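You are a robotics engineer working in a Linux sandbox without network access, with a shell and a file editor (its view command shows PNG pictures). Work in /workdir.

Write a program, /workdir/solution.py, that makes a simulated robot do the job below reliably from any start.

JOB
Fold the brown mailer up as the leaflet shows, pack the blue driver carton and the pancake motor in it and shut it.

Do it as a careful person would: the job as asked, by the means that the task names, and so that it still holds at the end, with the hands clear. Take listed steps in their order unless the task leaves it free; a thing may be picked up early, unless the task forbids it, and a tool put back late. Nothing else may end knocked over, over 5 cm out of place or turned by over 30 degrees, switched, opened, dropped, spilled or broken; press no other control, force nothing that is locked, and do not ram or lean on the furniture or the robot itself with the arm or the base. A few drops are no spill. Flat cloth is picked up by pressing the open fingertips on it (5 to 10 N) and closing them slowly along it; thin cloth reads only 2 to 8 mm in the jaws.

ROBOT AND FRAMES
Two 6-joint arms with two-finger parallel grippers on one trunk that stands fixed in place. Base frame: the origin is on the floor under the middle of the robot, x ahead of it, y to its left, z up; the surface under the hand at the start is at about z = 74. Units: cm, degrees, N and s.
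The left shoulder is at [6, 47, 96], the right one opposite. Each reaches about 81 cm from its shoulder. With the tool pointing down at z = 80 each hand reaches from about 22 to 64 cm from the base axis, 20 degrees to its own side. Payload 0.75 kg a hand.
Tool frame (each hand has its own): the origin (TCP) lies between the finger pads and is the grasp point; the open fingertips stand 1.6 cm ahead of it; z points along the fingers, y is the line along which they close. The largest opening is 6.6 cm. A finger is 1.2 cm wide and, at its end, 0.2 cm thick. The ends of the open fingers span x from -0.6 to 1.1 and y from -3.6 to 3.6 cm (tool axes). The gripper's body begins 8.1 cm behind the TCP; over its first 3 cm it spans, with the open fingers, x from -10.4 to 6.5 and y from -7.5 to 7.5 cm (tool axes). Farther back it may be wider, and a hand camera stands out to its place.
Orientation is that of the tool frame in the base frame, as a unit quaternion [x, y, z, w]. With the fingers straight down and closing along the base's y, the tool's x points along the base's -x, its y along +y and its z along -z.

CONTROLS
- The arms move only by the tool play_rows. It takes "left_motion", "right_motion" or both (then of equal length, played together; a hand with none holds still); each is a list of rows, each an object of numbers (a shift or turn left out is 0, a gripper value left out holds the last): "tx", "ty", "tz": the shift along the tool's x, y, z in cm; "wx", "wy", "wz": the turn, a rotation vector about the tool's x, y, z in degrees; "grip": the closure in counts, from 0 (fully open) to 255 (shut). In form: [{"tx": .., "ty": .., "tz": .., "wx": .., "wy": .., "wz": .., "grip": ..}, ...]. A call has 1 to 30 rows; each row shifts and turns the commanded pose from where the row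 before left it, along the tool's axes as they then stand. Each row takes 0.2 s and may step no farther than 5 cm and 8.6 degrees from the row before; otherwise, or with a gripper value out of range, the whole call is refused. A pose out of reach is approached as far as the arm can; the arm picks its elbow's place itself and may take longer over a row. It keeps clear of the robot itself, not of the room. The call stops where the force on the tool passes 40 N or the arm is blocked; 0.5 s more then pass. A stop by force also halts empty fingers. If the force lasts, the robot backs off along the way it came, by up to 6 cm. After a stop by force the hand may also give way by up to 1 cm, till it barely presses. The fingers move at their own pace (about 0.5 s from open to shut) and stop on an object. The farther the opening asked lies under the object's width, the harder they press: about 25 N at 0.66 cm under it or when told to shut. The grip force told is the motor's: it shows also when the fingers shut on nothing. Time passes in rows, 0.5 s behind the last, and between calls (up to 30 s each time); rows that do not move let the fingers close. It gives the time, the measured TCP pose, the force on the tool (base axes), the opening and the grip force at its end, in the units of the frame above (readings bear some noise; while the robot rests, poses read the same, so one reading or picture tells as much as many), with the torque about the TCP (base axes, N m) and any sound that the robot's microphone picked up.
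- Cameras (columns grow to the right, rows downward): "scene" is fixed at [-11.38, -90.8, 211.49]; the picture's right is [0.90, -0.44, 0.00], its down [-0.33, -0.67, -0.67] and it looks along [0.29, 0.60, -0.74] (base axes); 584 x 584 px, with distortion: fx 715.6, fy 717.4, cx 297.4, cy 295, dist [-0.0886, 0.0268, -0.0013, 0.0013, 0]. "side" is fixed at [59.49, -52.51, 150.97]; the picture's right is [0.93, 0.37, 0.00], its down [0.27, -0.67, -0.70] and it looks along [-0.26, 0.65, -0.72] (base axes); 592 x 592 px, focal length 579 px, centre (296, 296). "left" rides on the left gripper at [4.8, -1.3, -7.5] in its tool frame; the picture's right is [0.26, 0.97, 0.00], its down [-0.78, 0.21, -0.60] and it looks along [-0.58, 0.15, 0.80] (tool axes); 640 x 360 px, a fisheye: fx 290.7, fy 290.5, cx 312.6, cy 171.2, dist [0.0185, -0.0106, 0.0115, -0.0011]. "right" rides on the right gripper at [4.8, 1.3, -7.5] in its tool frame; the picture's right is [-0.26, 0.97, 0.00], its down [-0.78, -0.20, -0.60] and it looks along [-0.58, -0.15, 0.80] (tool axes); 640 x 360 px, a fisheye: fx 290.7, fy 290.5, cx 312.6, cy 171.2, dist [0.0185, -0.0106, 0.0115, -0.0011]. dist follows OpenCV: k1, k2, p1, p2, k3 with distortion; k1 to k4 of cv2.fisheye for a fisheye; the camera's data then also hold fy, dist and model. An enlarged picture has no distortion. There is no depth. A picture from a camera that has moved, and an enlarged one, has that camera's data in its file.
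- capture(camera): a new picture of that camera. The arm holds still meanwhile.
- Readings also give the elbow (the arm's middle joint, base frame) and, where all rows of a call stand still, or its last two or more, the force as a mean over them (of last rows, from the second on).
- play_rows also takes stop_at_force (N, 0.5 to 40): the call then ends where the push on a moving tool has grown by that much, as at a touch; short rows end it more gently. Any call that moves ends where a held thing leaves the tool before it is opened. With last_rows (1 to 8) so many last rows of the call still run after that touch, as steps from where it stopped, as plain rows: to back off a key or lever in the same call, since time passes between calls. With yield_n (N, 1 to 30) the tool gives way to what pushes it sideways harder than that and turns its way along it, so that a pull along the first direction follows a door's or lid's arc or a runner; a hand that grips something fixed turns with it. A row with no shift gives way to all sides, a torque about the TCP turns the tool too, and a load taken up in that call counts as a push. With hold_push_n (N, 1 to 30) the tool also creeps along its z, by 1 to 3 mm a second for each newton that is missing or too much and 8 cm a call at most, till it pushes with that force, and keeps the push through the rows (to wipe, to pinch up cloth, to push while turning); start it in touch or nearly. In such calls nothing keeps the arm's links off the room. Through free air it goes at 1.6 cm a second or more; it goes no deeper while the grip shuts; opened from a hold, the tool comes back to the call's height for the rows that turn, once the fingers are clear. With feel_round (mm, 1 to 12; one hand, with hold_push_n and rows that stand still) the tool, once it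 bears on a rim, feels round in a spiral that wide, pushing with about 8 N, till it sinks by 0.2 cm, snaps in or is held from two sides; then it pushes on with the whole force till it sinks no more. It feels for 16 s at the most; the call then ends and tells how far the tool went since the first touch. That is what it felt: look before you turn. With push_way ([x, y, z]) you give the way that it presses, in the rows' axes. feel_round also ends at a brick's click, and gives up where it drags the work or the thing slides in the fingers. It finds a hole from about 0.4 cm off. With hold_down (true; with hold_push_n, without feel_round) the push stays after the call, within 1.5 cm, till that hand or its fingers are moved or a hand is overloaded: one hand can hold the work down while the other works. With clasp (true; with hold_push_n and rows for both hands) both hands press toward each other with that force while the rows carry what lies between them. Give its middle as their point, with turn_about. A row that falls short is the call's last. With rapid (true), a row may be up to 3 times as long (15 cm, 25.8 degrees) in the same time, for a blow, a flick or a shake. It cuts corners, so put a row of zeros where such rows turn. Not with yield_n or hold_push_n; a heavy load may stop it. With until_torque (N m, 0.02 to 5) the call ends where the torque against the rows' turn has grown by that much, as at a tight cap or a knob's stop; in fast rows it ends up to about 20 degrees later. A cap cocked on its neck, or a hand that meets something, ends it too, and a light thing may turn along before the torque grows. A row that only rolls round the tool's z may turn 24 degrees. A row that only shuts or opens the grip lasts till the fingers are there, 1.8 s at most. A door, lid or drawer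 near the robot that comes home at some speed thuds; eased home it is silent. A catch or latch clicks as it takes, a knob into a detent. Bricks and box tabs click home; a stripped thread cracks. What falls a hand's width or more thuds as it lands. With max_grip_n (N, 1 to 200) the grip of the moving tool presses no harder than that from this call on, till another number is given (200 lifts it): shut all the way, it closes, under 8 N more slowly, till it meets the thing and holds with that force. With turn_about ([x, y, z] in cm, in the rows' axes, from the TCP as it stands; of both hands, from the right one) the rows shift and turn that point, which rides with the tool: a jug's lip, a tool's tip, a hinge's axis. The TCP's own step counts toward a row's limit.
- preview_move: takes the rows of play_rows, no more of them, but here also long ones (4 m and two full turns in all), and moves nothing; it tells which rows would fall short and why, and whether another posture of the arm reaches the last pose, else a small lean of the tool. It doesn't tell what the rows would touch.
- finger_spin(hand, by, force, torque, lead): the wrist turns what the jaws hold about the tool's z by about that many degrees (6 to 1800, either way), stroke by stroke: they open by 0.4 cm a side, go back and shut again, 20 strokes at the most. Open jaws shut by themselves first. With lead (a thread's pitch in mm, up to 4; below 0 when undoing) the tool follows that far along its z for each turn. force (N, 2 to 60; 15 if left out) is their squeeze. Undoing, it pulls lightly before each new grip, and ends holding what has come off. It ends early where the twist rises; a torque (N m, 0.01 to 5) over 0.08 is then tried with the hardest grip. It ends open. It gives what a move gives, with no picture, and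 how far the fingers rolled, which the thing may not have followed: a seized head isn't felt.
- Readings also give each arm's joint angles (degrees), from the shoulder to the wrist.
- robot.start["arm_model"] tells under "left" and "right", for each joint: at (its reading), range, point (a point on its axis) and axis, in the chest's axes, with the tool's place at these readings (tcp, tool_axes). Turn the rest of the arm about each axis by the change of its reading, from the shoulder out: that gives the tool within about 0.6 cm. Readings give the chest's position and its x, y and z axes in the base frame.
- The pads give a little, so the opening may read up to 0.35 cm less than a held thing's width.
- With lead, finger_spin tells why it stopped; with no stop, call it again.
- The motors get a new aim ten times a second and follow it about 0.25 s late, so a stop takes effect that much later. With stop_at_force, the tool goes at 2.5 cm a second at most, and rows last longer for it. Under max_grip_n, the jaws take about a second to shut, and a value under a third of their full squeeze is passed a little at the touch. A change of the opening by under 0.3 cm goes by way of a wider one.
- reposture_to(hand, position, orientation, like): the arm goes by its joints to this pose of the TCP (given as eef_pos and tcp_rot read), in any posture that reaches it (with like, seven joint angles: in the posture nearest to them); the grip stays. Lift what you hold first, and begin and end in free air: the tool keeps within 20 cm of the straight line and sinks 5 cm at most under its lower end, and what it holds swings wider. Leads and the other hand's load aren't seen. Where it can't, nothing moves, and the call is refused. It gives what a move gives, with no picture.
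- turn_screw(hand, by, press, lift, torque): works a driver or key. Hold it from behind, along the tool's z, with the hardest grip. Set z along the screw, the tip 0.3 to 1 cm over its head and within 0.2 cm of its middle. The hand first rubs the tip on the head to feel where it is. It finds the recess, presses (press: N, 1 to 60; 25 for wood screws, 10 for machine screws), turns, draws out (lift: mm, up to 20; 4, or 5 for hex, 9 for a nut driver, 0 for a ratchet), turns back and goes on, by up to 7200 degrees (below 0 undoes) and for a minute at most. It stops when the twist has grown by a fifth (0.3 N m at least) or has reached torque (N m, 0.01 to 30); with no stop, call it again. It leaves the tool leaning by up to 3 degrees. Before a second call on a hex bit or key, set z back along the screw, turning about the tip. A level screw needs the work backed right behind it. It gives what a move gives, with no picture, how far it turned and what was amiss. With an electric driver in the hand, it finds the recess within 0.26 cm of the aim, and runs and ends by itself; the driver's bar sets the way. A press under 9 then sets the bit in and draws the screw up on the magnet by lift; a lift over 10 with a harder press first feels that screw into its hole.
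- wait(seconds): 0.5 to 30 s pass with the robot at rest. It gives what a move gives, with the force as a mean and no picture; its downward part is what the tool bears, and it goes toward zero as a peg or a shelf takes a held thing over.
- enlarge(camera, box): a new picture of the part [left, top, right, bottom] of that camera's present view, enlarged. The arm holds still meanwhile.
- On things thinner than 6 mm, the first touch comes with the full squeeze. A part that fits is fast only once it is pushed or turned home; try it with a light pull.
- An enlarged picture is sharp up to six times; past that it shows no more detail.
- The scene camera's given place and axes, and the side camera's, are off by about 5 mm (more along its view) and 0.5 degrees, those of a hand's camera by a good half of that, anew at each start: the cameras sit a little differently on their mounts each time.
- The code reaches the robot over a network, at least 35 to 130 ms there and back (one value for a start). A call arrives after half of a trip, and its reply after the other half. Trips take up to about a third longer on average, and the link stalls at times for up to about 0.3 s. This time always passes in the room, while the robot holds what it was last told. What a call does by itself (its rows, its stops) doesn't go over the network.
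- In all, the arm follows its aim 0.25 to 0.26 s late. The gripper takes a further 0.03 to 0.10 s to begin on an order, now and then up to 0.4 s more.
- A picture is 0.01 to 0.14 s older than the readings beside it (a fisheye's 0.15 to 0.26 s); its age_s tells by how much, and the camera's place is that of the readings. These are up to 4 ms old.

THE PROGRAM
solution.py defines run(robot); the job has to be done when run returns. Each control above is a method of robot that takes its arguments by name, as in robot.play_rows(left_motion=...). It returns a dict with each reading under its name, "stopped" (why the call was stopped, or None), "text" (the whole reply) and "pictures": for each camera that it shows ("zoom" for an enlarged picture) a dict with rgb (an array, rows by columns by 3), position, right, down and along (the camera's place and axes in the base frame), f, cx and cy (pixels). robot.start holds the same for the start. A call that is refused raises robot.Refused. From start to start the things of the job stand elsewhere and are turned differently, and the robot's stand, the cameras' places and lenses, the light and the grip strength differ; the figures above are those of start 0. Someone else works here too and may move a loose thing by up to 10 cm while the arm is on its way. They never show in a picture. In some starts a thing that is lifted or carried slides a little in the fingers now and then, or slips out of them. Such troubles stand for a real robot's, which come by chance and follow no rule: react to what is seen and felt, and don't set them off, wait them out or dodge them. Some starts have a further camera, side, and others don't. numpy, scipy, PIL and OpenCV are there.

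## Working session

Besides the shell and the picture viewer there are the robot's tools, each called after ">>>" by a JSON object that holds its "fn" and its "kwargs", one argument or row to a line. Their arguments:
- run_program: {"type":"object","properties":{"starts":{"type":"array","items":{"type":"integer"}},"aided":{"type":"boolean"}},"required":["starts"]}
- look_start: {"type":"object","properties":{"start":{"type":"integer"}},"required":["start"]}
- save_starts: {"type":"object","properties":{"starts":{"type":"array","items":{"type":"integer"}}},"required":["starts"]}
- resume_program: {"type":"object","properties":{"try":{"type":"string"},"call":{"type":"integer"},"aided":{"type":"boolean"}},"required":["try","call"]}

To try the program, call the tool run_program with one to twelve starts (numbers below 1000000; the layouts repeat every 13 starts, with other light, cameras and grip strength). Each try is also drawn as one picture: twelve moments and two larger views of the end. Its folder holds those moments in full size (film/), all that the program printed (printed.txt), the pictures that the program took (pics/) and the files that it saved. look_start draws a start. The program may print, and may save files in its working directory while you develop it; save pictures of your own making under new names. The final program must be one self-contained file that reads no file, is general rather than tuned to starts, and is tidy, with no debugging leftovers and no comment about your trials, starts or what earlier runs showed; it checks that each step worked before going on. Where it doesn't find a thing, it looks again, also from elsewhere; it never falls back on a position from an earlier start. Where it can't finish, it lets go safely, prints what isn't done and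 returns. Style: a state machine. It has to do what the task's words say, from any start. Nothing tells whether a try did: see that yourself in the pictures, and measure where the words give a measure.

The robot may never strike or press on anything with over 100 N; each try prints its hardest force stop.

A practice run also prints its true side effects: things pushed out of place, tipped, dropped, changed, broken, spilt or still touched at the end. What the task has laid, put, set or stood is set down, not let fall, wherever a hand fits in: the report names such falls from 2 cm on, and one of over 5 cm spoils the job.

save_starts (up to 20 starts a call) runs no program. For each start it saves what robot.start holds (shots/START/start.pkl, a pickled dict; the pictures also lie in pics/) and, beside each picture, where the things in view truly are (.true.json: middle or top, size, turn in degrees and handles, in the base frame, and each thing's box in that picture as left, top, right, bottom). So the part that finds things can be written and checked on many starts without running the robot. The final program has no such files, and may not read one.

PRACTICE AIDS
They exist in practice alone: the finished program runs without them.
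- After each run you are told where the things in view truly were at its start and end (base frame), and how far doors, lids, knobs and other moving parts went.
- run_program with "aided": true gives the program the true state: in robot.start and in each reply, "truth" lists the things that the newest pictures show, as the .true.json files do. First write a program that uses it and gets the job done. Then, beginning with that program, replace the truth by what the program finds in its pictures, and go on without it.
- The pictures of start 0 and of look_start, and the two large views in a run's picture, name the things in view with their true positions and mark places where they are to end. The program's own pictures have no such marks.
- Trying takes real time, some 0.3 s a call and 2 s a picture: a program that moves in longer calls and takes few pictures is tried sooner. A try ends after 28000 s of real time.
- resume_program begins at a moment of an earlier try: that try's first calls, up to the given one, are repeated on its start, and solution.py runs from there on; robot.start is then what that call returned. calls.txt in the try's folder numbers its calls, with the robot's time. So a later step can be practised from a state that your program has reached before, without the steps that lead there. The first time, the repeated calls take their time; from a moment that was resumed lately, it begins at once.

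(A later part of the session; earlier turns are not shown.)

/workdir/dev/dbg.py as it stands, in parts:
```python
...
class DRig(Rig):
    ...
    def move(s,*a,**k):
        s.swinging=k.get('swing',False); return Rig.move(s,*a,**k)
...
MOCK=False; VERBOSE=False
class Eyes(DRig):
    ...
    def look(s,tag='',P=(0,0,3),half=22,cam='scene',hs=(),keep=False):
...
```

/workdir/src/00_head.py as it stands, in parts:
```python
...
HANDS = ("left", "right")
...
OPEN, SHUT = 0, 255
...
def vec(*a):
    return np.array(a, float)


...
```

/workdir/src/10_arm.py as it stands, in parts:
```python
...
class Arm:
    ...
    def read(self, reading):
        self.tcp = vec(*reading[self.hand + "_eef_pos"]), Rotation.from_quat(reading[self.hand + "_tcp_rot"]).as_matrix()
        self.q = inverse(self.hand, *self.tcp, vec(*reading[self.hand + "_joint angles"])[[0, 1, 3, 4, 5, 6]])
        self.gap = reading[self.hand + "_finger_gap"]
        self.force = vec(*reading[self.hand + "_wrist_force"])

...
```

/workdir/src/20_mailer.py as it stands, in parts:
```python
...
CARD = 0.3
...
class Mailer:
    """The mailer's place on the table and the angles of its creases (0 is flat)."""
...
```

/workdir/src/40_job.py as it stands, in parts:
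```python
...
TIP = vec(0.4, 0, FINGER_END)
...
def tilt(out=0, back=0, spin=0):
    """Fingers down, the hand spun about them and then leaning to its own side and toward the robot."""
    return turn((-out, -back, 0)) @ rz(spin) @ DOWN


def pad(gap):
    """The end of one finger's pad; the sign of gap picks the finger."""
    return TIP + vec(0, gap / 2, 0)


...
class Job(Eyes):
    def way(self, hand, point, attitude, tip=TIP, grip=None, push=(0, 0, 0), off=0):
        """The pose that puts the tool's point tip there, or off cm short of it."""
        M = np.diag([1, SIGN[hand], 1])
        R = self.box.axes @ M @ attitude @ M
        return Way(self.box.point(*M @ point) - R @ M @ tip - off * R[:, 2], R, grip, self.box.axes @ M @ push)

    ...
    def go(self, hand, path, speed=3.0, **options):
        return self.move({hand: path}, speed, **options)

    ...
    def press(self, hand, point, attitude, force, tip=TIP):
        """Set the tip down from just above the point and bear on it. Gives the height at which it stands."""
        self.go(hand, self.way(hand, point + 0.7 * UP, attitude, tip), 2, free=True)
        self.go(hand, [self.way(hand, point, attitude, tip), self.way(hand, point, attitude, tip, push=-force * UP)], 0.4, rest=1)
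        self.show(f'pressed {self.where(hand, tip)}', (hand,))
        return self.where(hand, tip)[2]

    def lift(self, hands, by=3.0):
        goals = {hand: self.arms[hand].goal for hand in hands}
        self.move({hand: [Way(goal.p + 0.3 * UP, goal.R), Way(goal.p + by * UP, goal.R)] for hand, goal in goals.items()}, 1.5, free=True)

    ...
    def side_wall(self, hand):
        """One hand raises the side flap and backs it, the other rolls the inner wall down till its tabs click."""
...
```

```bash
cd /workdir && cat src/40_job.py && cat dev/dbg.py dev/r.py dev/b.sh dev/o.sh
```

```text
# ---------------------------------------------------------------- the job
# Poses are written for the left hand in the mailer's axes and mirrored for the right one.

WIDE = 6.6
TIP = vec(0.4, 0, FINGER_END)
WORK_PLACE = vec(34.8, 8, 24)
SQUARE_PLACE = vec(35, 0, 0)


def tilt(out=0, back=0, spin=0):
    """Fingers down, the hand spun about them and then leaning to its own side and toward the robot."""
    return turn((-out, -back, 0)) @ rz(spin) @ DOWN


def pad(gap):
    """The end of one finger's pad; the sign of gap picks the finger."""
    return TIP + vec(0, gap / 2, 0)


def closure(gap):
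    return 255 * (1 - gap / WIDE)


def other(hand):
    return HANDS[hand == "left"]


class Job(Eyes):
    def way(self, hand, point, attitude, tip=TIP, grip=None, push=(0, 0, 0), off=0):
        """The pose that puts the tool's point tip there, or off cm short of it."""
        M = np.diag([1, SIGN[hand], 1])
        R = self.box.axes @ M @ attitude @ M
        return Way(self.box.point(*M @ point) - R @ M @ tip - off * R[:, 2], R, grip, self.box.axes @ M @ push)

    def where(self, hand, tip=TIP):
        """Where the tool's point tip is, in the terms of way."""
        M = np.diag([1, SIGN[hand], 1])
        p, R = self.arms[hand].pose
        return M @ self.box.axes.T @ (p + R @ M @ tip - self.box.point(0, 0, 0))

    def go(self, hand, path, speed=3.0, **options):
        return self.move({hand: path}, speed, **options)

    def park(self, hand, grip=None):
        return self.way(hand, (-2, 27, 14), tilt(), grip=grip)

    def press(self, hand, point, attitude, force, tip=TIP):
        """Set the tip down from just above the point and bear on it. Gives the height at which it stands."""
        self.go(hand, self.way(hand, point + 0.7 * UP, attitude, tip), 2, free=True)
        self.go(hand, [self.way(hand, point, attitude, tip), self.way(hand, point, attitude, tip, push=-force * UP)], 0.4, rest=1)
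        self.show(f'pressed {self.where(hand, tip)}', (hand,))
        return self.where(hand, tip)[2]

    def lift(self, hands, by=3.0):
        goals = {hand: self.arms[hand].goal for hand in hands}
        self.move({hand: [Way(goal.p + 0.3 * UP, goal.R), Way(goal.p + by * UP, goal.R)] for hand, goal in goals.items()}, 1.5, free=True)

    def back_off(self):
        """Draw both hands out along their fingers and raise them."""
        paths = {}
        for hand, arm in self.arms.items():
            p, R = arm.pose
            out = p - 5 * R[:, 2] * (p[2] < TABLE + 12)
            paths[hand] = [Way(out, R), Way(vec(*out[:2], max(out[2], TABLE + 10)), R)]
        self.move(paths, 1.5, free=True, max_grip_n=200)

    def drag(self, place):
        spot, attitude = vec(0, 19.5, CARD), tilt(12)
        def both(up=0, grip=None):
            return {hand: self.way(hand, spot + up * UP, attitude, grip=grip) for hand in HANDS}
        self.move(both(10, SHUT), 4, free=True, swing=True)
        self.move(both(0.7), 2, free=True)
        self.move(both(), 0.4, rest=4, hold_push_n=6)
        start, steps = self.box.place, []
        for share in (0.25, 0.5, 0.75, 1):
            self.box.place = start + share * (place - start)
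            steps.append(both())
        self.move({hand: [step[hand] for step in steps] for hand in HANDS}, 0.3, rest=2, hold_push_n=6)
        self.lift(HANDS, 6)
        self.look('dragged')

    def hold(self, hand, spot, attitude, force=15, brace=0, above=9):
        """Pin the card to the table with shut fingertips, braced by brace newtons along u."""
        self.go(hand, self.way(hand, vec(*spot, above), attitude, grip=SHUT), 4, free=True, swing=True)
        self.press(hand, vec(*spot, CARD), attitude, force)
        if brace:
            self.go(hand, self.way(hand, (*spot, CARD), attitude, push=(brace, 0, -force)))

    def hook(self, hand, pivot, axis, edge, heading, follow, force=8):
        """Start a flat flap by friction: a fingertip slides along the table into its edge, pushes on it and goes up.

        Gives the poses along the flap's arc, in which the hand turns with it for follow degrees.
        """
        pivot, outward, edge = vec(*pivot, 0), vec(cos(heading), sin(heading), 0), vec(*edge, 0)
        attitude, finger = turn(8 * np.cross(UP, outward)) @ tilt(spin=heading - 78), pad(WIDE) - (0.5, 0, 0)
        start = edge + 0.8 * outward

        def raised(angle, out=0, push=force):
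            Q = turn(axis * angle)
            return self.way(hand, pivot + Q @ (edge + out * outward - pivot), turn(axis * min(angle, follow)) @ attitude, finger,
                            push=Q @ (min(1, angle / 15) * UP / 5 - outward) * push)

        self.go(hand, self.way(hand, start + 4 * UP, attitude, finger, OPEN), 4, free=True, swing=True)
        edge[2] = self.press(hand, start, attitude, 2, finger)
        self.go(hand, [self.way(hand, edge, attitude, finger, push=-down * UP - inward * outward)
                       for down, inward in ((1, 2), (3, force), (0, force))], 0.12, rest=1)
        self.show(f'at edge {self.where(hand, finger)}')
        self.go(hand, raised(np.degrees(2 / np.linalg.norm(np.cross(axis, edge - pivot)))), 0.15)
        self.show(f'started {self.where(hand, finger)}')
        return raised

    def crease_back(self):
        self.hold("right", (0, -0.5), tilt(25, 14), 15, brace=3)
        top = 42
        raised = self.hook("left", (5.9, 0), PANELS["back"].axis, (22.65, 9.9), 19.5, top)
        self.go("left", [raised(a) for a in np.linspace(11, top, 7)], 0.8, rest=5)
        self.go("left", [raised(0.8 * top, 0, 4), raised(0.55 * top, 0, 2), raised(0.45 * top, 1, 0), raised(top, 2, 0)], 1.5, free=True)
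        self.lift(["right"], 8)
        self.look('creased')

    def front_wall(self):
        hand, finger, v = "right", pad(-WIDE), 7.0

        def arc(angle, r, along=0):
            attitude = tilt(np.interp(angle, (70, 150), (6, 28)), np.interp(angle, (0, 40, 100, 150), (20, 22, 10, 2)), -90)
            return self.way(hand, vec(-5.9 - r * cos(angle), v, r * sin(angle)), attitude, finger, push=along * vec(sin(angle), 0, cos(angle)))

        bend = self.box.angles["back"]
        self.move({hand: arc(15, 9)._replace(grip=OPEN), "left": self.way("left", (14, 2, 7), tilt(15, 5), grip=SHUT)}, 4, free=True, swing=True)
        self.go("left", self.way("left", (14, 2, 1 + 8 * sin(bend)), tilt(15, 5)), free=True)
        self.go("left", [self.way("left", (14, 2, CARD), tilt(15, 5), push=-f * UP) for f in (0, 6)], 0.6)
        self.peek('pinned', (-3, 0, 2), 14, hs=HANDS)
        reach = 6.2 - 8.4 * sin(min(bend, 13) - 2.3)
        self.go(hand, [arc(3, 7.2), arc(3, reach)], 1, rest=1)
        self.peek(f'under {self.where(hand, finger)}', (-7, -7, 2), 10, hs=HANDS)
        self.lift(["left"], 6)
        self.peek('let go', (-7, -7, 2), 10, hs=HANDS)
        spot, attitude = vec(3, -3, CARD), tilt(40, -14)
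        self.go("left", [self.way("left", spot + 5 * UP, attitude), self.way("left", spot + 1.5 * UP, attitude)], free=True)
        self.go("left", [self.way("left", spot, attitude, push=-8 * UP), self.way("left", spot, attitude, push=(-2, 0, -15))], 0.4)
        self.peek(f'held {self.where(hand, finger)}', (-7, -7, 2), 10, hs=HANDS)
        P = (-7, -7, 2)
        self.go(hand, [arc(8, min(reach, 5.3), 3), arc(22, 5.1, 4), arc(40, 5.1, 4)], 0.5)
        self.peek('40', P, 10, hs=HANDS)
        self.go(hand, [arc(a, 5.2, np.interp(a, (130, 150), (4.5, 10))) for a in np.linspace(55, 153, 10)], 1)
        self.call("wait", seconds=5)
        self.peek(f'bent {self.where(hand, finger)}', P, 10, hs=HANDS)
        self.go(hand, [arc(a, 5.2) for a in (140, 125, 110, 95, 80, 72)] + [arc(76, 11)], 1.2, free=True)
        self.box.angles["front"] = 83
        self.lift(["left"], 8)
        self.look('front done')

    def back_wall(self):
        """Carry the lid over in the open left hand, which straddles the tuck's edge."""
        hand, finger, r = "left", pad(WIDE), 19.5

        def arc(angle, v=6.5, along=0):
            lean = [np.interp(angle, (0, 100, 150), ends) for ends in ((60, 60, 46), (0, 0, -28), (0, -80, -90))]
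            return self.way(hand, vec(5.9 + r * cos(angle), v, r * sin(angle)), tilt(*lean), finger, OPEN, along * vec(-sin(angle), 0, cos(angle)))

        bend = self.box.angles["back"]
        low = np.clip(bend - 8, 1, 60)
        self.go(hand, arc(low + 15, 14), 4, free=True, swing=True)
        self.hold("right", (-1, 0), tilt(30, 8), 15)
        self.go(hand, [arc(low, 10), arc(low)], 1.5, free=True)
        self.peek('under', (20, 8, 2), 10, hs=HANDS)
        if bend < 25:
            self.go(hand, [arc(a, along=1.3) for a in np.linspace(low + 10, 66, 6)], 2, rest=10)
            self.peek('66', hs=HANDS)
            self.go(hand, [arc(a) for a in (55, 45, 35, 27)], 2, free=True)
        self.lift(["right"], 2)
        self.go("right", self.way("right", (0, 15, 2), tilt(45)), free=True)
        self.look('hopped', hs=HANDS)
        self.press("right", vec(0, 15, CARD), tilt(45), 15)
        self.go(hand, [arc(a, along=min(1.3, (a - 30) / 30)) for a in np.linspace(35, 100, 7)], 2)
        self.peek('100', hs=HANDS)
        self.go(hand, [arc(a, along=1.4) for a in np.linspace(110, 146, 5)], 2)
        self.call("wait", seconds=5)
        self.go(hand, [arc(a) for a in np.linspace(135, 72, 7)] + [arc(72, 17)], 3, free=True)
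        self.box.angles["back"] = 78
        self.look('back up')

    def overbend_back(self):
        """Press the back wall far over from behind, so that it springs back no farther than upright."""
        hand = "left"

        def arc(angle, force=0, r=5.4, v=2):
            lean = [np.interp(angle, (75, 100, 150), ends) for ends in ((25, 25, 10), (-56, -42, -20))]
            point = self.box.spot("back", 5.9 + r, v, -CARD / 2, back=angle)
            slope = np.interp(angle, (80, 135), (35, 80))
            return self.way(hand, point, tilt(*lean, -30), grip=SHUT, push=-force * vec(cos(slope), 0, sin(slope)))

        bend = self.box.angles["back"]
        self.go(hand, arc(bend - 18, 0, 15, 20), 4, free=True, swing=True)
        self.go(hand, [arc(bend - 18, 0, 15), arc(bend - 16)], 3, free=True)
        self.peek('behind', (5, 0, 6), 14, hs=HANDS)
        self.go(hand, [arc(a, f) for a, f in ((85, 1), (100, 3), (115, 4), (130, 6))], 0.6)
        self.peek('130', (5, 0, 6), 14, hs=HANDS)
        self.go(hand, [arc(a, f) for a, f in ((140, 10), (152, 14))], 0.4)
        self.call("wait", seconds=5)
        self.peek(f'151 {self.where(hand)}', (5, 0, 6), 14, hs=HANDS)
        self.go(hand, [arc(a, f) for a, f in ((140, 3), (125, 1), (110, 0), (95, 0), (72, 0))], 0.8)
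        self.go(hand, [arc(65, 0, 15), arc(65, 0, 15, 20)], 3, free=True)
        self.lift(["right"], 6)
        self.look('back done')

    def fold_ear(self, hand, wall):
        """Sweep an ear round with shut fingers, well past the square, so that it stays about square."""
        ear, m = f"left {wall} ear", 1 if wall == "back" else -1

        def arc(angle, along=0, reach=13.8):
            point, ahead = (self.box.spot(ear, m * 9.6, reach, z, **{ear: angle}) for z in (-CARD, 1 - CARD))
            return self.way(hand, point, tilt(63, np.interp(angle, (0, 150), (-5, 15)), -72) if m > 0 else tilt(63, -12, -85), grip=SHUT, push=along * (ahead - point))

        start = self.box.angles[f"{hand} {wall} ear"] - 22
        self.go(hand, arc(start, 0, 19), 4, free=True, swing=True)
        self.go(hand, arc(start), 2, free=True)
        self.go(hand, [arc(a, 1.7) for a in np.linspace(start + 25, 152, 9)], 1)
        self.peek('bent', (0, 8 * SIGN[hand], 3), 10, hs=HANDS)
        self.call("wait", seconds=4)
        self.go(hand, [arc(130), arc(105), arc(80), arc(75, 0, 19)], 2, free=True)
        self.peek('ear', (0, 8 * SIGN[hand], 3), 10, hs=HANDS)

    def ears(self, hand):
        self.enter(other(hand), 15)
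        self.look('held')
        for wall in ("front", "back"):
            self.fold_ear(hand, wall)
        self.go(hand, Way(self.arms[hand].goal.p + self.box.axes @ vec(0, 8 * SIGN[hand], 5), self.arms[hand].goal.R), free=True)
        self.look('ears')

    def crease_side(self, hand):
        raised = self.hook(hand, (0, 16.48), vec(1, 0, 0), (0.4, 23.0), 90, 0)
        self.go(hand, [raised(a, 0, 12) for a in (24, 34, 44, 54)], 0.2, rest=8)
        self.peek('hooked', (0, 18 * SIGN[hand], 4), 10, hs=HANDS)
        self.go(hand, [raised(42, 0, 10), raised(30, 0, 5), raised(28, 1, 0), raised(35, 6, 0)], 0.6, free=True)
        self.look('let go', (0, 14 * SIGN[hand], 4), 12, hs=HANDS)

    def square(self, hand, wall):
        """Nudge a wall upright again from outside, the back one by the lid's wing: folding its ears has opened it."""
        m, r, v, attitude, over = (1, 13.3, 12, tilt(70, -15), 96) if wall == "back" else (-1, 4.5, 8.4, tilt(50), 90)

        def arc(angle, v=v):
            return self.way(hand, (m * (6.5 + r * cos(angle)), v, r * sin(angle)), attitude, grip=SHUT)

        self.go(hand, self.way(hand, (m * 9, 21, 9), attitude, grip=SHUT), 4, free=True, swing=True)
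        self.go(hand, [arc(55, v + 5), arc(55)], 3, free=True)
        self.go(hand, [arc(70), arc(over)], r / 8, rest=2)
        self.peek(wall, (0, 8 * SIGN[hand], 3), 10, hs=HANDS)
        self.go(hand, [arc(80), arc(65)], r / 10)
        self.go(hand, [arc(60, v + 5), self.way(hand, (m * 9, 21, 9), attitude)], 3, free=True)

    def side_wall(self, hand):
        """One hand raises the side flap and backs it, the other rolls the inner wall down till its tabs click."""
        P = (0, 9 * SIGN[hand], 4)
        roller = other(hand)

        def outside(v, z, out=62, gap=3.2, down=0, inward=0):
            return self.way(hand, (2.3, v, z), tilt(out, 6), pad(-gap), closure(gap), vec(0, -inward, -down))

        def inside(v, z, outward=0, down=0):
            return self.way(roller, (-1.5, -v, z), tilt(27, 8, 90), TIP + (0.5, 0, 0), push=(0, -outward, -down))

        self.go(hand, outside(26, 10, 50, 0), 4, free=True, swing=True)
        self.go(hand, [outside(24, 1.6, 50, 0), outside(21.5, 1.2, 50, 0)], 2, free=True)
        self.go(hand, [outside(18.7, 1.4, 50, 0), outside(17.4, 3.6, 55, 0), outside(15.9, 5.9, 58, 0), outside(13.3, 7.9), outside(10, 9), outside(7.6, 8.6), outside(8.2, 7.3, down=5)], 0.8)
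        self.peek('up', P, 9, hs=HANDS)
        self.go(roller, [self.way(roller, (-1.2, 3.3, z), tilt(20, 8, 90)) for z in (0.6, 4)] + [inside(0, 10), inside(6.2, 9.8)], 2, free=True)
        self.peek('over', P, 9, hs=HANDS)
        self.move({hand: [outside(8.2, 7.3, down=5), outside(8.2, 7, down=8), outside(8.3, 6.9, down=8, inward=2), outside(8.3, 6.9, down=8, inward=5), outside(8.3, 6.9, down=5, inward=8)],
                   roller: [inside(6.2, 6.5, 0, 3), inside(6.3, 4.8, 1, 3), inside(7.2, 3.1, 2, 3), inside(8.3, 2.1, 5, 3), inside(9, 1.5, 8, 3)]}, 0.4, rest=3)
        self.peek('rolled', P, 9, hs=HANDS)
        self.move({hand: outside(8.3, 6.9, down=3, inward=5), roller: inside(9, 0.75, 6, 15)}, 0.3, rest=3)
        self.look('floor', P, 9, hs=HANDS)
        self.go(hand, [outside(8.6, 7.8), outside(11, 9), outside(11, 9, gap=0), outside(8.6, 8, 58, 0)], 1.5, free=True)
        self.peek('off', P, 9, hs=HANDS)
        for down in (10, 18, 24, 30, 34):
            try:
                self.go(hand, outside(8.6, 6.8, 58, 0, down), 0.4, rest=10)
            except Trouble:
                break
            self.peek(f'{down}', P, 9, hs=HANDS)

    def enter(self, hand, force):
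        """Pin the floor between the standing walls."""
        self.go(hand, self.way(hand, (-1.2, 26, 12), tilt(20, 8, 90), grip=SHUT), 4, free=True, swing=True)
        self.hold(hand, (-1.2, 3.3), tilt(20, 8, 90), force, above=11)

    def leave(self, hand):
        self.go(hand, [self.way(hand, (-1.2, v, z), tilt(20, 8, 90)) for v, z in ((3.3, 0.6), (4, 10), (26, 12))], free=True)

    def shift(self, hand, at, to, yaw):
        R = rz(yaw) @ DOWN
        def over(xy, z, grip=None):
            return Way(vec(*xy, TABLE + FINGER_END + z), R, grip)
        self.go(hand, over(at, 8, OPEN), 4, free=True, swing=True)
        self.go(hand, over(at, 0.35), 2, free=True)
        self.go(hand, over(at, 0.35, SHUT), rest=4, max_grip_n=15)
        self.go(hand, [over(at, 1.5), over(to, 1.5), over(to, 0.3)], 2)
        self.go(hand, over(to, 0.3, OPEN), rest=2)
        self.go(hand, over(to, 10), 3, free=True, max_grip_n=200)


import pickle, time, builtins
np.set_printoptions(precision=2,suppress=True,linewidth=200)
_out=open('out.txt','w')
def print(*a):
    _out.write(' '.join(map(str,a))+'\n'); _out.flush()
LONG={'front wall':'front','back wall':'back','lid':'lid','tuck flap':'tuck'}
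for s_ in HANDS:
    for a_,b_ in (('front ear','front ear'),('back ear','back ear'),('outer wall','outer'),('wall top','top'),('inner wall','inner'),('lid wing','wing')): LONG[s_+' '+a_]=s_+' '+b_
SHORT={n:(n[0].upper()+''.join(w[0] for w in n.split()[1:]) if n not in('lid','tuck') else n) for n in HINGES}
class DRig(Rig):
    def __init__(s,robot):
        Rig.__init__(s,robot); s.T={}; s.n=0; s.A={}
        s.cams={c:{k:v for k,v in p.items() if k!='rgb'} for c,p in robot.start.get('pictures',{}).items()}
        s.note(robot.start)
    def note(s,r):
        s.fresh={t['name'].replace('brown mailer ',''):t for t in r.get('truth',[])}; s.T.update(s.fresh); s.t=r.get('time_s',getattr(s,'t',0))
        s.A.update({LONG[n]:t['now'] for n,t in s.fresh.items() if 'now' in t})
    def call(s,name,**k):
        r=Rig.call(s,name,**k); s.n+=1; s.note(r)
        if r['stopped']: print('STOP',s.n,r['stopped'][:110] if not VERBOSE else r['text'])
        for l in r['text'].split('\n'):
            if 'sound' in l or 'click' in l or 'thud' in l or 'short' in l or 'heard' in l: print('   NOTE',s.n,l[:200])
        return r
    def move(s,*a,**k):
        s.swinging=k.get('swing',False); return Rig.move(s,*a,**k)
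    def angles(s):
        m=s.T.get('brown mailer')
        if not m: return ''
        return f"box {m['centre']} {m['yaw']+90} t{m['tilt']} "+' '.join(f"{SHORT[LONG[n]]}={t['now']:.1f}" for n,t in sorted(s.fresh.items()) if 'now' in t and abs(t['now'])>=(1.5 if n.split()[-1] in ('ear','wing') else .6))
    def show(s,tag,hs=HANDS,ang=False):
        print(f'[{s.n} {s.t:.0f}s] {tag}',*[f'| {h[0]} e={s.arms[h].pose[0]-s.arms[h].goal[0]} F={s.arms[h].force.round().astype(int)}' for h in hs],'| '+s.angles() if ang else '')
    def zoom(s,P,half,cam='scene'):
        c=s.cams[cam]; u,v=project(c,P); k=half*c['f']/np.linalg.norm(P-c['position'])
        return s.call('enlarge',camera=cam,box=[int(max(0,u-k)),int(max(0,v-k)),int(min(583,u+k)),int(min(583,v+k))])
    def true_box(s):
        m=s.T['brown mailer']; return Mailer(*m['centre'][:2],m['yaw']+90,s.A)
MOCK=False; VERBOSE=False
class Eyes(DRig):
    START=7
    def __init__(s,robot):
        DRig.__init__(s,robot); robot.job=s; s.moving=set(); s.box=Mailer(*WORK_PLACE)
        if not MOCK:
            for h in HANDS: s.arms[h].cal=np.array(CALFIX[(s.START,h)])
            if 'brown mailer' in s.T: s.box=s.true_box()
    def look(s,tag='',P=(0,0,3),half=22,cam='scene',hs=(),keep=False):
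        if MOCK: return
        if cam in HANDS or cam not in s.cams:
            r=s.call('capture',camera=cam)
            if cam not in HANDS: s.cams[cam]={k:v for k,v in r['pictures'][cam].items() if k!='rgb'}
        else: s.zoom(s.box.point(*P),half,cam)
        s.show(tag,hs,True)
        if not keep and 'brown mailer' in s.T:
            b=s.true_box(); s.box=Mailer(*b.place,{**s.box.angles,**s.A})
    def on(s,hand,tip,panel):
        if MOCK: return ''
        s.zoom(s.box.point(10,0,3),20); b=s.true_box(); b.place=s.box.place; R,t=b.frames()[panel]; p,Q=s.arms[hand].pose
        return R.T@(p+Q@(tip*(1,SIGN[hand],1))-t)
    def peek(s,*a,**k): s.look(*a,keep=True,**k)

def attempt(j,f,*a,n=2,**k):
    for i in range(n):
        try: return f(*a,**k)
        except Trouble as e:
            print('TROUBLE',str(e)[:80]); j.peek('trouble'); j.back_off(); j.look('backed off')
    raise SystemExit

def run(robot):
    j=Job(robot); j.look('start',(0,0,3),10)
    if MOCK:
        j.box=Mailer(35,0,0,{'front':88,'back':88,'lid':4,'right inner':26,**{f'{a} {b} ear':88 for a in HANDS for b in ('front','back')}})
        j.move({'left':j.way('left',(-1.2,2,1),tilt(20,4,90),grip=SHUT),'right':j.way('right',(0,27,7),tilt(8,0,12))},swing=True)
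    j.lift(['left'],2); j.go('left',j.way('left',(-1.5,1.5,2),tilt(17,9,90)),free=True)
    j.press('left',vec(-1.5,1.5,CARD),tilt(17,9,90),18)
    j.moving={'right outer','right top','right inner'}
    hand='right'; P=(0,-9,5); self=j
    held=j.arms['left'].goal
    def brace(f): return held._replace(push=j.box.axes@vec(0,-f,-18))
    j.look('held',P,8)
    def at(v,z,out,inward=0,down=0): return self.way(hand,(-1.5,v,z),tilt(out,8),grip=SHUT,push=(0,-inward,-down))
    self.go(hand, at(26, 10, 50), 4, free=True, swing=True)
    self.go(hand, [at(24, 1.6, 50), at(21.5, 1.2, 50)], 2, free=True)
    self.go(hand, [at(18.7,1.4,50),at(17.2,3,52),at(16.1,4.9,55),at(14.3,6.8,55,1),at(11.9,8,55,2),at(9.3,8.4,52,2)], 0.6)
    self.peek('up', P, 8, hs=HANDS)
    for a in ((8.6,8.3,50,6,1),(8.3,8.1,48,10,3),(8.0,7.9,45,12,5),(7.7,7.4,40,11,6),(7.5,6.9,32,8,7)):
        self.move({hand:at(*a),'left':brace(.7*a[3])},0.2,rest=5)
        self.peek(str(a), P, 8, hs=HANDS)
#!/bin/bash
cd /workdir; cat src/00_head.py src/10_arm.py src/20_mailer.py dev/proj.py dev/calfix.py dev/dbg.py src/40_job.py "$@" > solution.py
#!/bin/bash
cd /workdir; d=$(ls -d runs/* | tail -1); cat $d/out.txt; tail -5 $d/printed.txt; python3 dev/m.py - "${1:--}" ${2:-400}; date +%T
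```

View /workdir/pics/leaf.png

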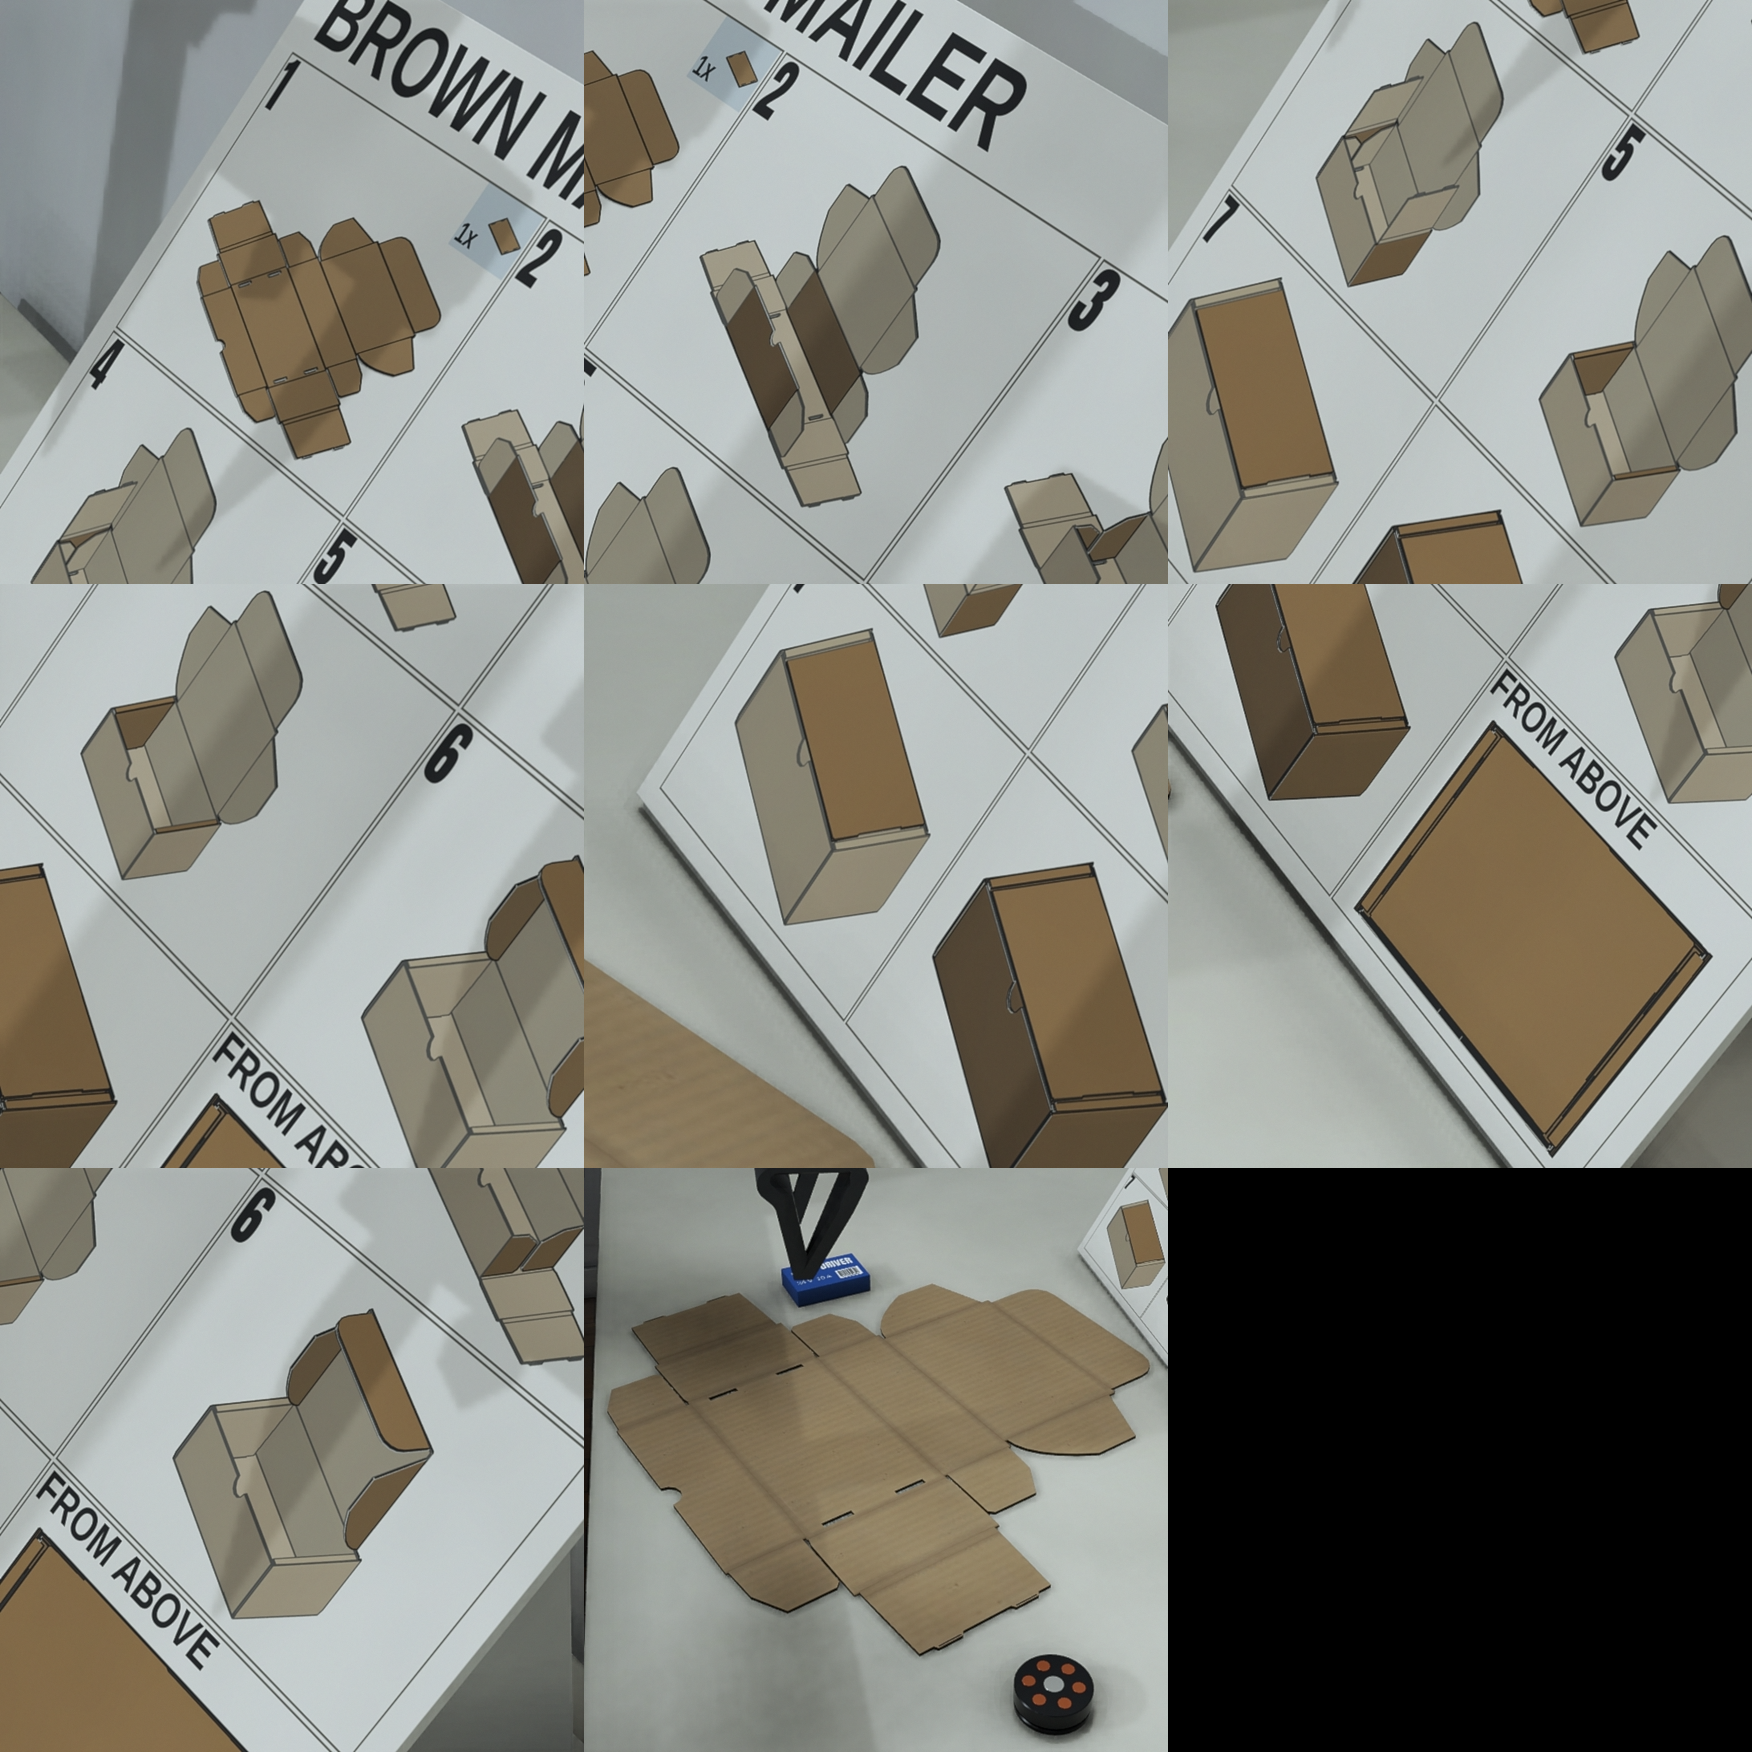

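```bash
cd /workdir && sed -n '/def side_wall/,/def enter/p' runs/061_start7/solution.py; sed -n '/^def run/,$p' runs/061_start7/solution.py; cat runs/061_start7/out.txt | sed -E 's/Lbe=[^R]*//'; cat dev/mock.py dev/geo.py dev/m.py
```

```text
    def side_wall(self, hand):
        """Raise the side flap and roll its inner wall over with one finger, then pinch it against the other."""
        P = (0, 9 * SIGN[hand], 4)

        def at(v, z, out=0, back=24, gap=WIDE):
            return self.way(hand, (-1.3, v, z), rx(-out) @ tilt(0, back), pad(-gap), closure(gap))

        self.go(hand, at(26, 10, 50, 0, 0), 4, free=True, swing=True)
        self.go(hand, [at(24, 1.6, 50, 0, 0), at(21.5, 1.2, 50, 0, 0)], 2, free=True)
        self.go(hand, [at(18.7, 1.4, 50, 0, 0), at(17.6, 3.6, 48, 0, 0), at(16.2, 5.8, 38, 0, 0), at(13.5, 8.2, 18, 0, 3)], 0.8)
        self.peek('up', P, 9, hs=HANDS)
        for step in ((10, 9.8, 3, 16), (6.7, 9.6), (5.0, 7.2), (5.0, 4.8), (5.8, 3.6, 0, 24, 4.5), (7, 2.8, 0, 24, 3.1), (8.2, 2.5, 0, 24, 1.9), (9.2, 2.4, 0, 24, 0.6)):
            self.go(hand, at(*step), 0.5, rest=2)
            self.peek(f'{step} {self.arms[hand].gap}', P, 9, hs=HANDS)

    def enter(self, hand, force):
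def run(robot):
    j=Job(robot); j.look('start',(0,0,3),10)
    j.box.angles.update(front=66,back=68)
    if MOCK:
        j.box=Mailer(35,0,0,{'front':68,'back':68,'lid':4,'right inner':26,**{f'{a} {b} ear':88 for a in HANDS for b in ('front','back')}})
        j.move({'left':j.way('left',(-1.2,2,1),tilt(20,4,90),grip=SHUT),'right':j.way('right',(0,27,7),tilt(8,0,12))},swing=True)
    j.lift(['left'],2); j.lift(['right'],2); j.go('left',j.way('left',(-1.2,3.3,2),tilt(20,8,90)),free=True)
    j.press('left',vec(-1.2,3.3,CARD),tilt(20,8,90),15)
    for w in ('front','back'):
        j.square('right',w)
        if MOCK: j.box.angles[w]=89
    j.look('squared',(0,0,3),14)
    j.moving={'right outer','right top','right inner'}
    j.side_wall('right')
[1 317s] start | box [35.6, 0.7, 74.1] 1.0 t0 B=68.4 F=66.2 Rbe=88.9 Rfe=90.6 Ri=25.8 Rt=1.0
[6 324s] pressed [-1.32  3.15  0.48] | l e=[-0.12 -0.15  0.18] F=[-2  4 24] 
[10 332s] front | l e=[-0.11 -0.15  0.17] F=[-1  4 24] | r e=[-0.42 -0.17 -0.38] F=[-6 -6  2] | box [35.4, 1.1, 74.1] 1.0 t0 B=68.4 F=92.3 Rbe=88.8 Rfe=90.5 Ri=25.4 Rt=0.9
[16 342s] back | l e=[-0.1  -0.17  0.18] F=[-2  3 23] | r e=[ 0.09 -0.02  0.11] F=[ 9  2 -6] | box [35.4, 1.1, 74.1] 1.0 t0 B=92.3 F=79.5 Rbe=88.8 Rfe=90.5 Ri=25.4 Rw=2.0
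[19 346s] squared | box [35.4, 1.1, 74.1] 1.0 t0 B=78.4 F=79.5 Rbe=88.8 Rfe=90.5 Ri=25.4 Rw=1.5 Rt=0.9
[23 355s] up | l e=[-0.09 -0.18  0.18] F=[-3  3 22] | r e=[ 0.14 -0.15 -0.05] F=[-6 -6  2] | box [35.4, 1.1, 74.1] 1.0 t0 B=78.4 F=79.5 Rbe=88.8 Rfe=90.5 Ri=34.3 Rw=1.5 Ro=57.1 Rt=5.3
[25 358s] (10, 9.8, 3, 16) 6.56 | l e=[-0.09 -0.18  0.18] F=[-3  4 22] | r e=[ 0.12 -0.06 -0.02] F=[-2 -4  1] | box [35.4, 1.1, 74.1] 1.0 t0 B=78.4 F=79.5 Rbe=88.8 Rfe=90.5 Ri=34.0 Rw=1.5 Ro=79.3 Rt=4.8
[27 360s] (6.7, 9.6) 6.52 | l e=[-0.07 -0.18  0.18] F=[-1  4 22] | r e=[ 0.25 -0.2  -0.06] F=[ -4 -10   2] | box [35.4, 1.1, 74.1] 1.0 t0 B=78.2 F=79.4 Rbe=97.9 Rfe=98.8 Ri=43.1 Rw=1.5 Ro=91.8 Rt=9.2
[29 362s] (5.0, 7.2) 6.53 | l e=[-0.07 -0.19  0.18] F=[-2  4 22] | r e=[ 0.35 -0.05  0.18] F=[-3 -8  4] | box [35.4, 1.1, 74.1] 1.0 t0 B=78.2 F=79.3 Rbe=105.0 Rfe=107.6 Ri=71.2 Rw=1.5 Ro=93.2 Rt=16.6
[31 364s] (5.0, 4.8) 6.61 | l e=[-0.07 -0.19  0.18] F=[-2  3 22] | r e=[ 0.13 -0.06  0.04] F=[1 0 6] | box [35.4, 1.1, 74.1] 1.0 t0 B=78.1 F=79.3 Rbe=98.6 Rfe=99.7 Ri=104.5 Rw=1.5 Ro=92.0 Rt=14.6
[33 366s] (5.8, 3.6, 0, 24, 4.5) 4.47 | l e=[-0.08 -0.19  0.18] F=[-2  3 23] | r e=[0.05 0.22 0.16] F=[-3 -6  5] | box [35.4, 1.1, 74.1] 1.0 t0 B=78.0 F=79.1 Rbe=89.2 Rfe=89.7 Ri=119.1 Rw=1.5 Ro=88.8 Rt=13.3
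STOP 34 stopped in row 4 (right hand): the held thing left the tool; the commanded pose is now the measured one
exec(open('/workdir/dev/geo.py').read())
class Mock:
    class Refused(Exception): pass
    def __init__(s):
        s.q={'left':vec(16,9.4,79.6,0,91.9,16),'right':vec(30,20,79.6,0,80,30)}; s.gap={h:6.6 for h in HANDS}; s.t=0; s.job=None; s.start=s.reply(); s.n=0
    def reply(s):
        r=dict(stopped=None,text='',time_s=s.t,pictures={})
        for h in HANDS:
            p,R=forward(h,s.q[h]); r.update({h+'_eef_pos':p,h+'_tcp_rot':Rotation.from_matrix(R).as_quat(),h+'_joint angles':np.insert(s.q[h],2,0),h+'_finger_gap':s.gap[h],h+'_wrist_force':[0,0,0]})
        return r
    def wait(s,seconds): s.t+=seconds; s.n+=1; return s.reply()
    def play_rows(s,left_motion=None,right_motion=None,**k):
        s.n+=1; M={h:m for h,m in zip(HANDS,(left_motion,right_motion)) if m}; W={}
        def low(key,v,lim):
            if v<lim: W[key]=min(W.get(key,99),v)
        for i in range(len(next(iter(M.values())))):
            for h,m in M.items():
                r=m[i]; p,R=forward(h,s.q[h]); p,R=p+R@vec(r['tx'],r['ty'],r['tz']),R@turn((r['wx'],r['wy'],r['wz']))
                q=inverse(h,p,R,s.q[h]); low(h[0]+' -jointstep',-np.abs(q-s.q[h]).max(),-13); s.q[h]=q
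                if 'grip' in r: s.gap[h]=6.6*(1-r['grip']/255)
                low(h[0]+' q5',abs(q[4]),16); low(h[0]+' reach',60.6-np.linalg.norm(p-20*R[:,2]-shoulder(h)),2.5)
                for j in range(6): low(f'{h[0]} limit{j+1}',min(q[j]-LIMITS[0,j],LIMITS[1,j]-q[j]),4)
            if i%2 and i<len(next(iter(M.values())))-1: continue
            P={h:parts(h,s.q[h],s.gap[h]) for h in HANDS}
            for h in M:
                for n,X in P[h].items():
                    if n!='tips': low(f'{h[0]} {n}-table',X[:,2].min()-74,1)
                    low(f'{h[0]} {n}-stand',np.hypot(np.maximum(0,X[:,0]-17.2),np.maximum(0,X[:,2]-84.5)).min(),1.0)
                    strict=getattr(s.job,'swinging',False)
                    if s.job and s.job.box and (n!='tips' or strict) and X[:,2].min()<100:
                        for pn,d in panel_dist(X,s.job.box).items():
                            if strict or pn not in s.job.moving: low(f'{h[0]} {n}-{pn}',d,1.5 if strict else .7)
            A,B=[np.vstack(list(P[h].values())) for h in HANDS]; low('hands',cKDTree(A).query(B,distance_upper_bound=3)[0].min(),2)
        s.t+=.2*(i+1)+.7
        import traceback; fr=[f for f in traceback.extract_stack() if f.name not in('call','move','play_rows','go','<module>','run','transit')][-2:]
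        if W or '-v' in sys.argv: builtins.print(s.n,'/'.join(f'{f.name}:{f.lineno}' for f in fr),*[s.q[h].round().astype(int) for h in M],'; '.join(f'{k} {v:.1f}' for k,v in W.items()))
        return s.reply()
Arm.trail=lambda s,q: np.zeros((6,11)); SOFTNESS=0; MOCK=True
r=Mock(); run(r); builtins.print('time',round(r.t),'calls',r.n)
"""Dry run of solution.py on an ideal robot: joint limits, singularity, table, stand, hand-to-hand and panel clearance."""
import sys,os,builtins
os.chdir('/tmp')
exec(open('/workdir/solution.py').read())
from scipy.spatial import cKDTree
def boxpts(x,y,z,st=.7):
    g=[np.linspace(a,b,max(2,int(abs(b-a)/st)+1)) for a,b in (x,y,z)]; P=np.stack(np.meshgrid(*g),-1).reshape(-1,3)
    k=np.zeros(len(P),bool)
    for i,(a,b) in enumerate((x,y,z)): k|=(P[:,i]==a)|(P[:,i]==b)
    return P[k]
def finger(gap,sg):
    P=[]
    for z in np.linspace(1.6,-7.2,19):
        x0=np.interp(-z,[-1.6,5.3,6,7.2],[-.12,-2.9,-2.1,-2.1]);x1=np.interp(-z,[-1.6,4.7,6,7.2],[.9,2.9,2.1,2.1])
        y0=np.interp(-z,[-1.6,6,7.2],[0,.7,.7]);y1=np.interp(-z,[-1.6,3.5,5.5,7.2],[.15,2.4,2.7,2.7])
        P+=[(x,sg*(gap/2+y),z) for x in np.linspace(x0,x1,5) for y in (y0,y1)]
    return np.array(P)
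def parts(h,q,gap):
    p,R,ax,pt=links(h,q); m=-SIGN[h]
    F=np.vstack([finger(gap,1),finger(gap,-1)])
    L=dict(tips=F[F[:,2]>-2.5],fingers=F[F[:,2]<=-2.5],rail=np.vstack([boxpts((-2.1,2.1),(-7.5,7.5),(-10,-7.2)),boxpts((-3.7,3.1),(-4,4),(-10.7,-9.5))]),
      eye=boxpts((2,6.5),(m*1.3-1,m*1.3+1),(-9.4,-7.2)),d405=np.vstack([boxpts((-10.4,-6.3),(-2.6,2.6),(-13.5,-9.2)),boxpts((-6.3,-2),(-1.5,1.5),(-13.4,-11))]),wrist=boxpts((-3,3),(-3,3),(-22,-10.7),1))
    L={k:v@R.T+p for k,v in L.items()}
    d=unit(pt[3]-pt[2]); e=ax[4]; f=np.cross(d,e)
    L['fore']=boxpts((-2.5,2.5),(-3,3),(0,30),1.5)@np.array([f,e,d])+pt[2]
    return L
def panel_dist(P,box):
    out={}
    for n,(R,t) in box.frames().items():
        Q=(P-t)@R; o=PANELS[n].outline; a,b=o,np.roll(o,-1,0); x,y=Q[:,0,None],Q[:,1,None]
        ins=(((a[:,1]>y)!=(b[:,1]>y))&(x<(b[:,0]-a[:,0])*(y-a[:,1])/(b[:,1]-a[:,1]+1e-12)+a[:,0])).sum(1)%2==1
        e=b-a; s=np.clip(((Q[:,None,:2]-a)*e).sum(2)/(e*e).sum(1),0,1); d2=np.linalg.norm(Q[:,None,:2]-a-s[...,None]*e,axis=2).min(1)*~ins
        out[n]=np.hypot(d2,np.maximum(0,np.abs(Q[:,2])-.15)).min()
    return out

MOCK=True
class G(Job):
    def __init__(s,place=WORK_PLACE,**ang):
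        s.box=Mailer(*place,{k.replace('_',' '):v for k,v in ang.items()})
def check(h,w,box,gap=0,skip=(),tips=False,others=None,near=None):
    """clearances of a pose: dict name->margin (>=0 fine)"""
    q=inverse(h,w.p,w.R,near); out={}
    out['reach']=57.5-np.linalg.norm(w.p-20*w.R[:,2]-shoulder(h)); out['q5']=(abs(q[4])-18)/10
    out['lim']=(np.minimum(q-LIMITS[0],LIMITS[1]-q).min()-5)/10
    P=parts(h,q,gap); X=np.vstack([v for k,v in P.items() if k!='tips'])
    out['table']=X[:,2].min()-74.5
    out['stand']=np.maximum(X[:,0]-18.0,X[:,2]-85.5).min()
    X=X[X[:,2]<101]
    for n,d in panel_dist(X,box).items():
        if n not in skip: out[n]=d-.4
    if tips:
        for n,d in panel_dist(P['tips'],box).items():
            if n not in tips and n not in skip: out[n]=min(out[n],d-.2)
    if others is not None: out['hands']=cKDTree(others).query(X)[0].min()-1.5
    return out,q,np.vstack(list(P.values()))
def worst(o,n=3): return ', '.join(f'{k} {v:.1f}' for k,v in sorted(o.items(),key=lambda kv:kv[1])[:n])
import builtins; print=builtins.print
import sys,glob
from PIL import Image, ImageDraw
run=sorted(glob.glob('/workdir/runs/*'))[-1] if sys.argv[1]=='-' else glob.glob(f'/workdir/runs/{sys.argv[1]}*')[0]
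fs=[f for f in sorted(glob.glob(run+'/pics/*.png')) if not f.split('/')[-1].startswith('000')]
if len(sys.argv)>2 and sys.argv[2]!='-': fs=eval('fs['+sys.argv[2]+']')
S=int(sys.argv[3]) if len(sys.argv)>3 else 400
C=min(len(fs),max(1,1600//S)); W=Image.new('RGB',(C*S,((len(fs)-1)//C+1)*S))
for i,f in enumerate(fs):
    im=Image.open(f).convert('RGB'); im.thumbnail((S,S)); ImageDraw.Draw(im).text((3,3),f.split('/')[-1][:-4],fill=(255,0,0)); W.paste(im,((i%C)*S,(i//C)*S))
W.save('/workdir/pics/a.png'); print(run,len(fs))
```

```bash
cd /workdir && python3 - <<'E'
import re
s=open('src/40_job.py').read()
s=s.replace("return self.way(hand, (2.3, v, z), tilt(out, 6), pad(-gap)","return self.way(hand, (0, v, z), tilt(out, 6), pad(-gap)")
s=s.replace("return self.way(roller, (-1.5, -v, z), tilt(27, 8, 90), TIP + (0.5, 0, 0)","return self.way(roller, (-1.2, -v, z), tilt(34, 8, 90), TIP + (0.5, 0, 0)")
open('src/40_job.py','w').write(s)
E
cat > dev/r.py <<'E'

def run(robot):
    j=Job(robot); j.look('start',(0,0,3),10)
    if MOCK:
        j.box=Mailer(35,0,0,{'front':88,'back':88,'lid':4,'right inner':26,**{f'{a} {b} ear':88 for a in HANDS for b in ('front','back')}})
        j.move({'left':j.way('left',(-1.2,2,1),tilt(20,4,90),grip=SHUT),'right':j.way('right',(0,27,7),tilt(8,0,12))},swing=True)
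    j.lift(['left'],2); j.go('left',j.way('left',(-1.5,1.5,2),tilt(17,9,90)),free=True)
    j.press('left',vec(-1.5,1.5,CARD),tilt(17,9,90),18)
    j.moving={'right outer','right top','right inner'}
    j.look('held',(0,-9,5),8)
    j.side_wall('right')
E
dev/b.sh dev/r.py; python3 dev/mock.py | grep -v '^\['
```

```text
1  [ 55  39  94  17  30 131] [ 30  14 122  11  41  34] l tips-left wing 1.1; l fingers-left wing 0.6; l tips-left back ear 1.2; l rail-lid 0.0; l rail-tuck 0.0; l rail-left wing 0.0; l fingers-left front ear 1.1; l tips-floor 0.5
2 lift:511 [ 55  37  94  16  32 133] l rail-lid 0.1; l rail-left wing 0.4
5 press:505 [ 58  40  93   3  28 146] l fingers-front 0.7
7 side_wall:720 [ 18  33 133 102  46 -78] r rail-table 0.9
8 side_wall:721 [ 34  34 123 117  49 -72] r rail-table 1.0
9 side_wall:723 [ 58  35  87  24  26 129] l rail-lid 0.4; l rail-left wing 0.6; l rail-tuck 0.5
10 side_wall:725 [ 60  49  80  29  20 125] [ 34  35 123 117  50 -73] l rail-lid 0.4; l rail-tuck 0.5; hands 0.9; l d405-left front ear 0.5; l rail-front 0.1
11 side_wall:728 [ 60  49  80  30  19 124] [ 34  35 123 117  50 -73] l rail-front 0.0; hands 0.9; l d405-front 0.7
12 side_wall:730 [ 36  28 123 111  43 -64] hands 1.7
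13 side_wall:734 [ 36  30 122 113  43 -66] hands 1.3
14 side_wall:734 [ 36  30 122 113  43 -66] hands 1.3
15 side_wall:734 [ 36  30 122 113  43 -66] hands 1.3
16 side_wall:734 [ 36  30 122 113  43 -66] hands 1.3
17 side_wall:734 [ 36  30 122 113  43 -66] hands 1.3
time 52 calls 17
```

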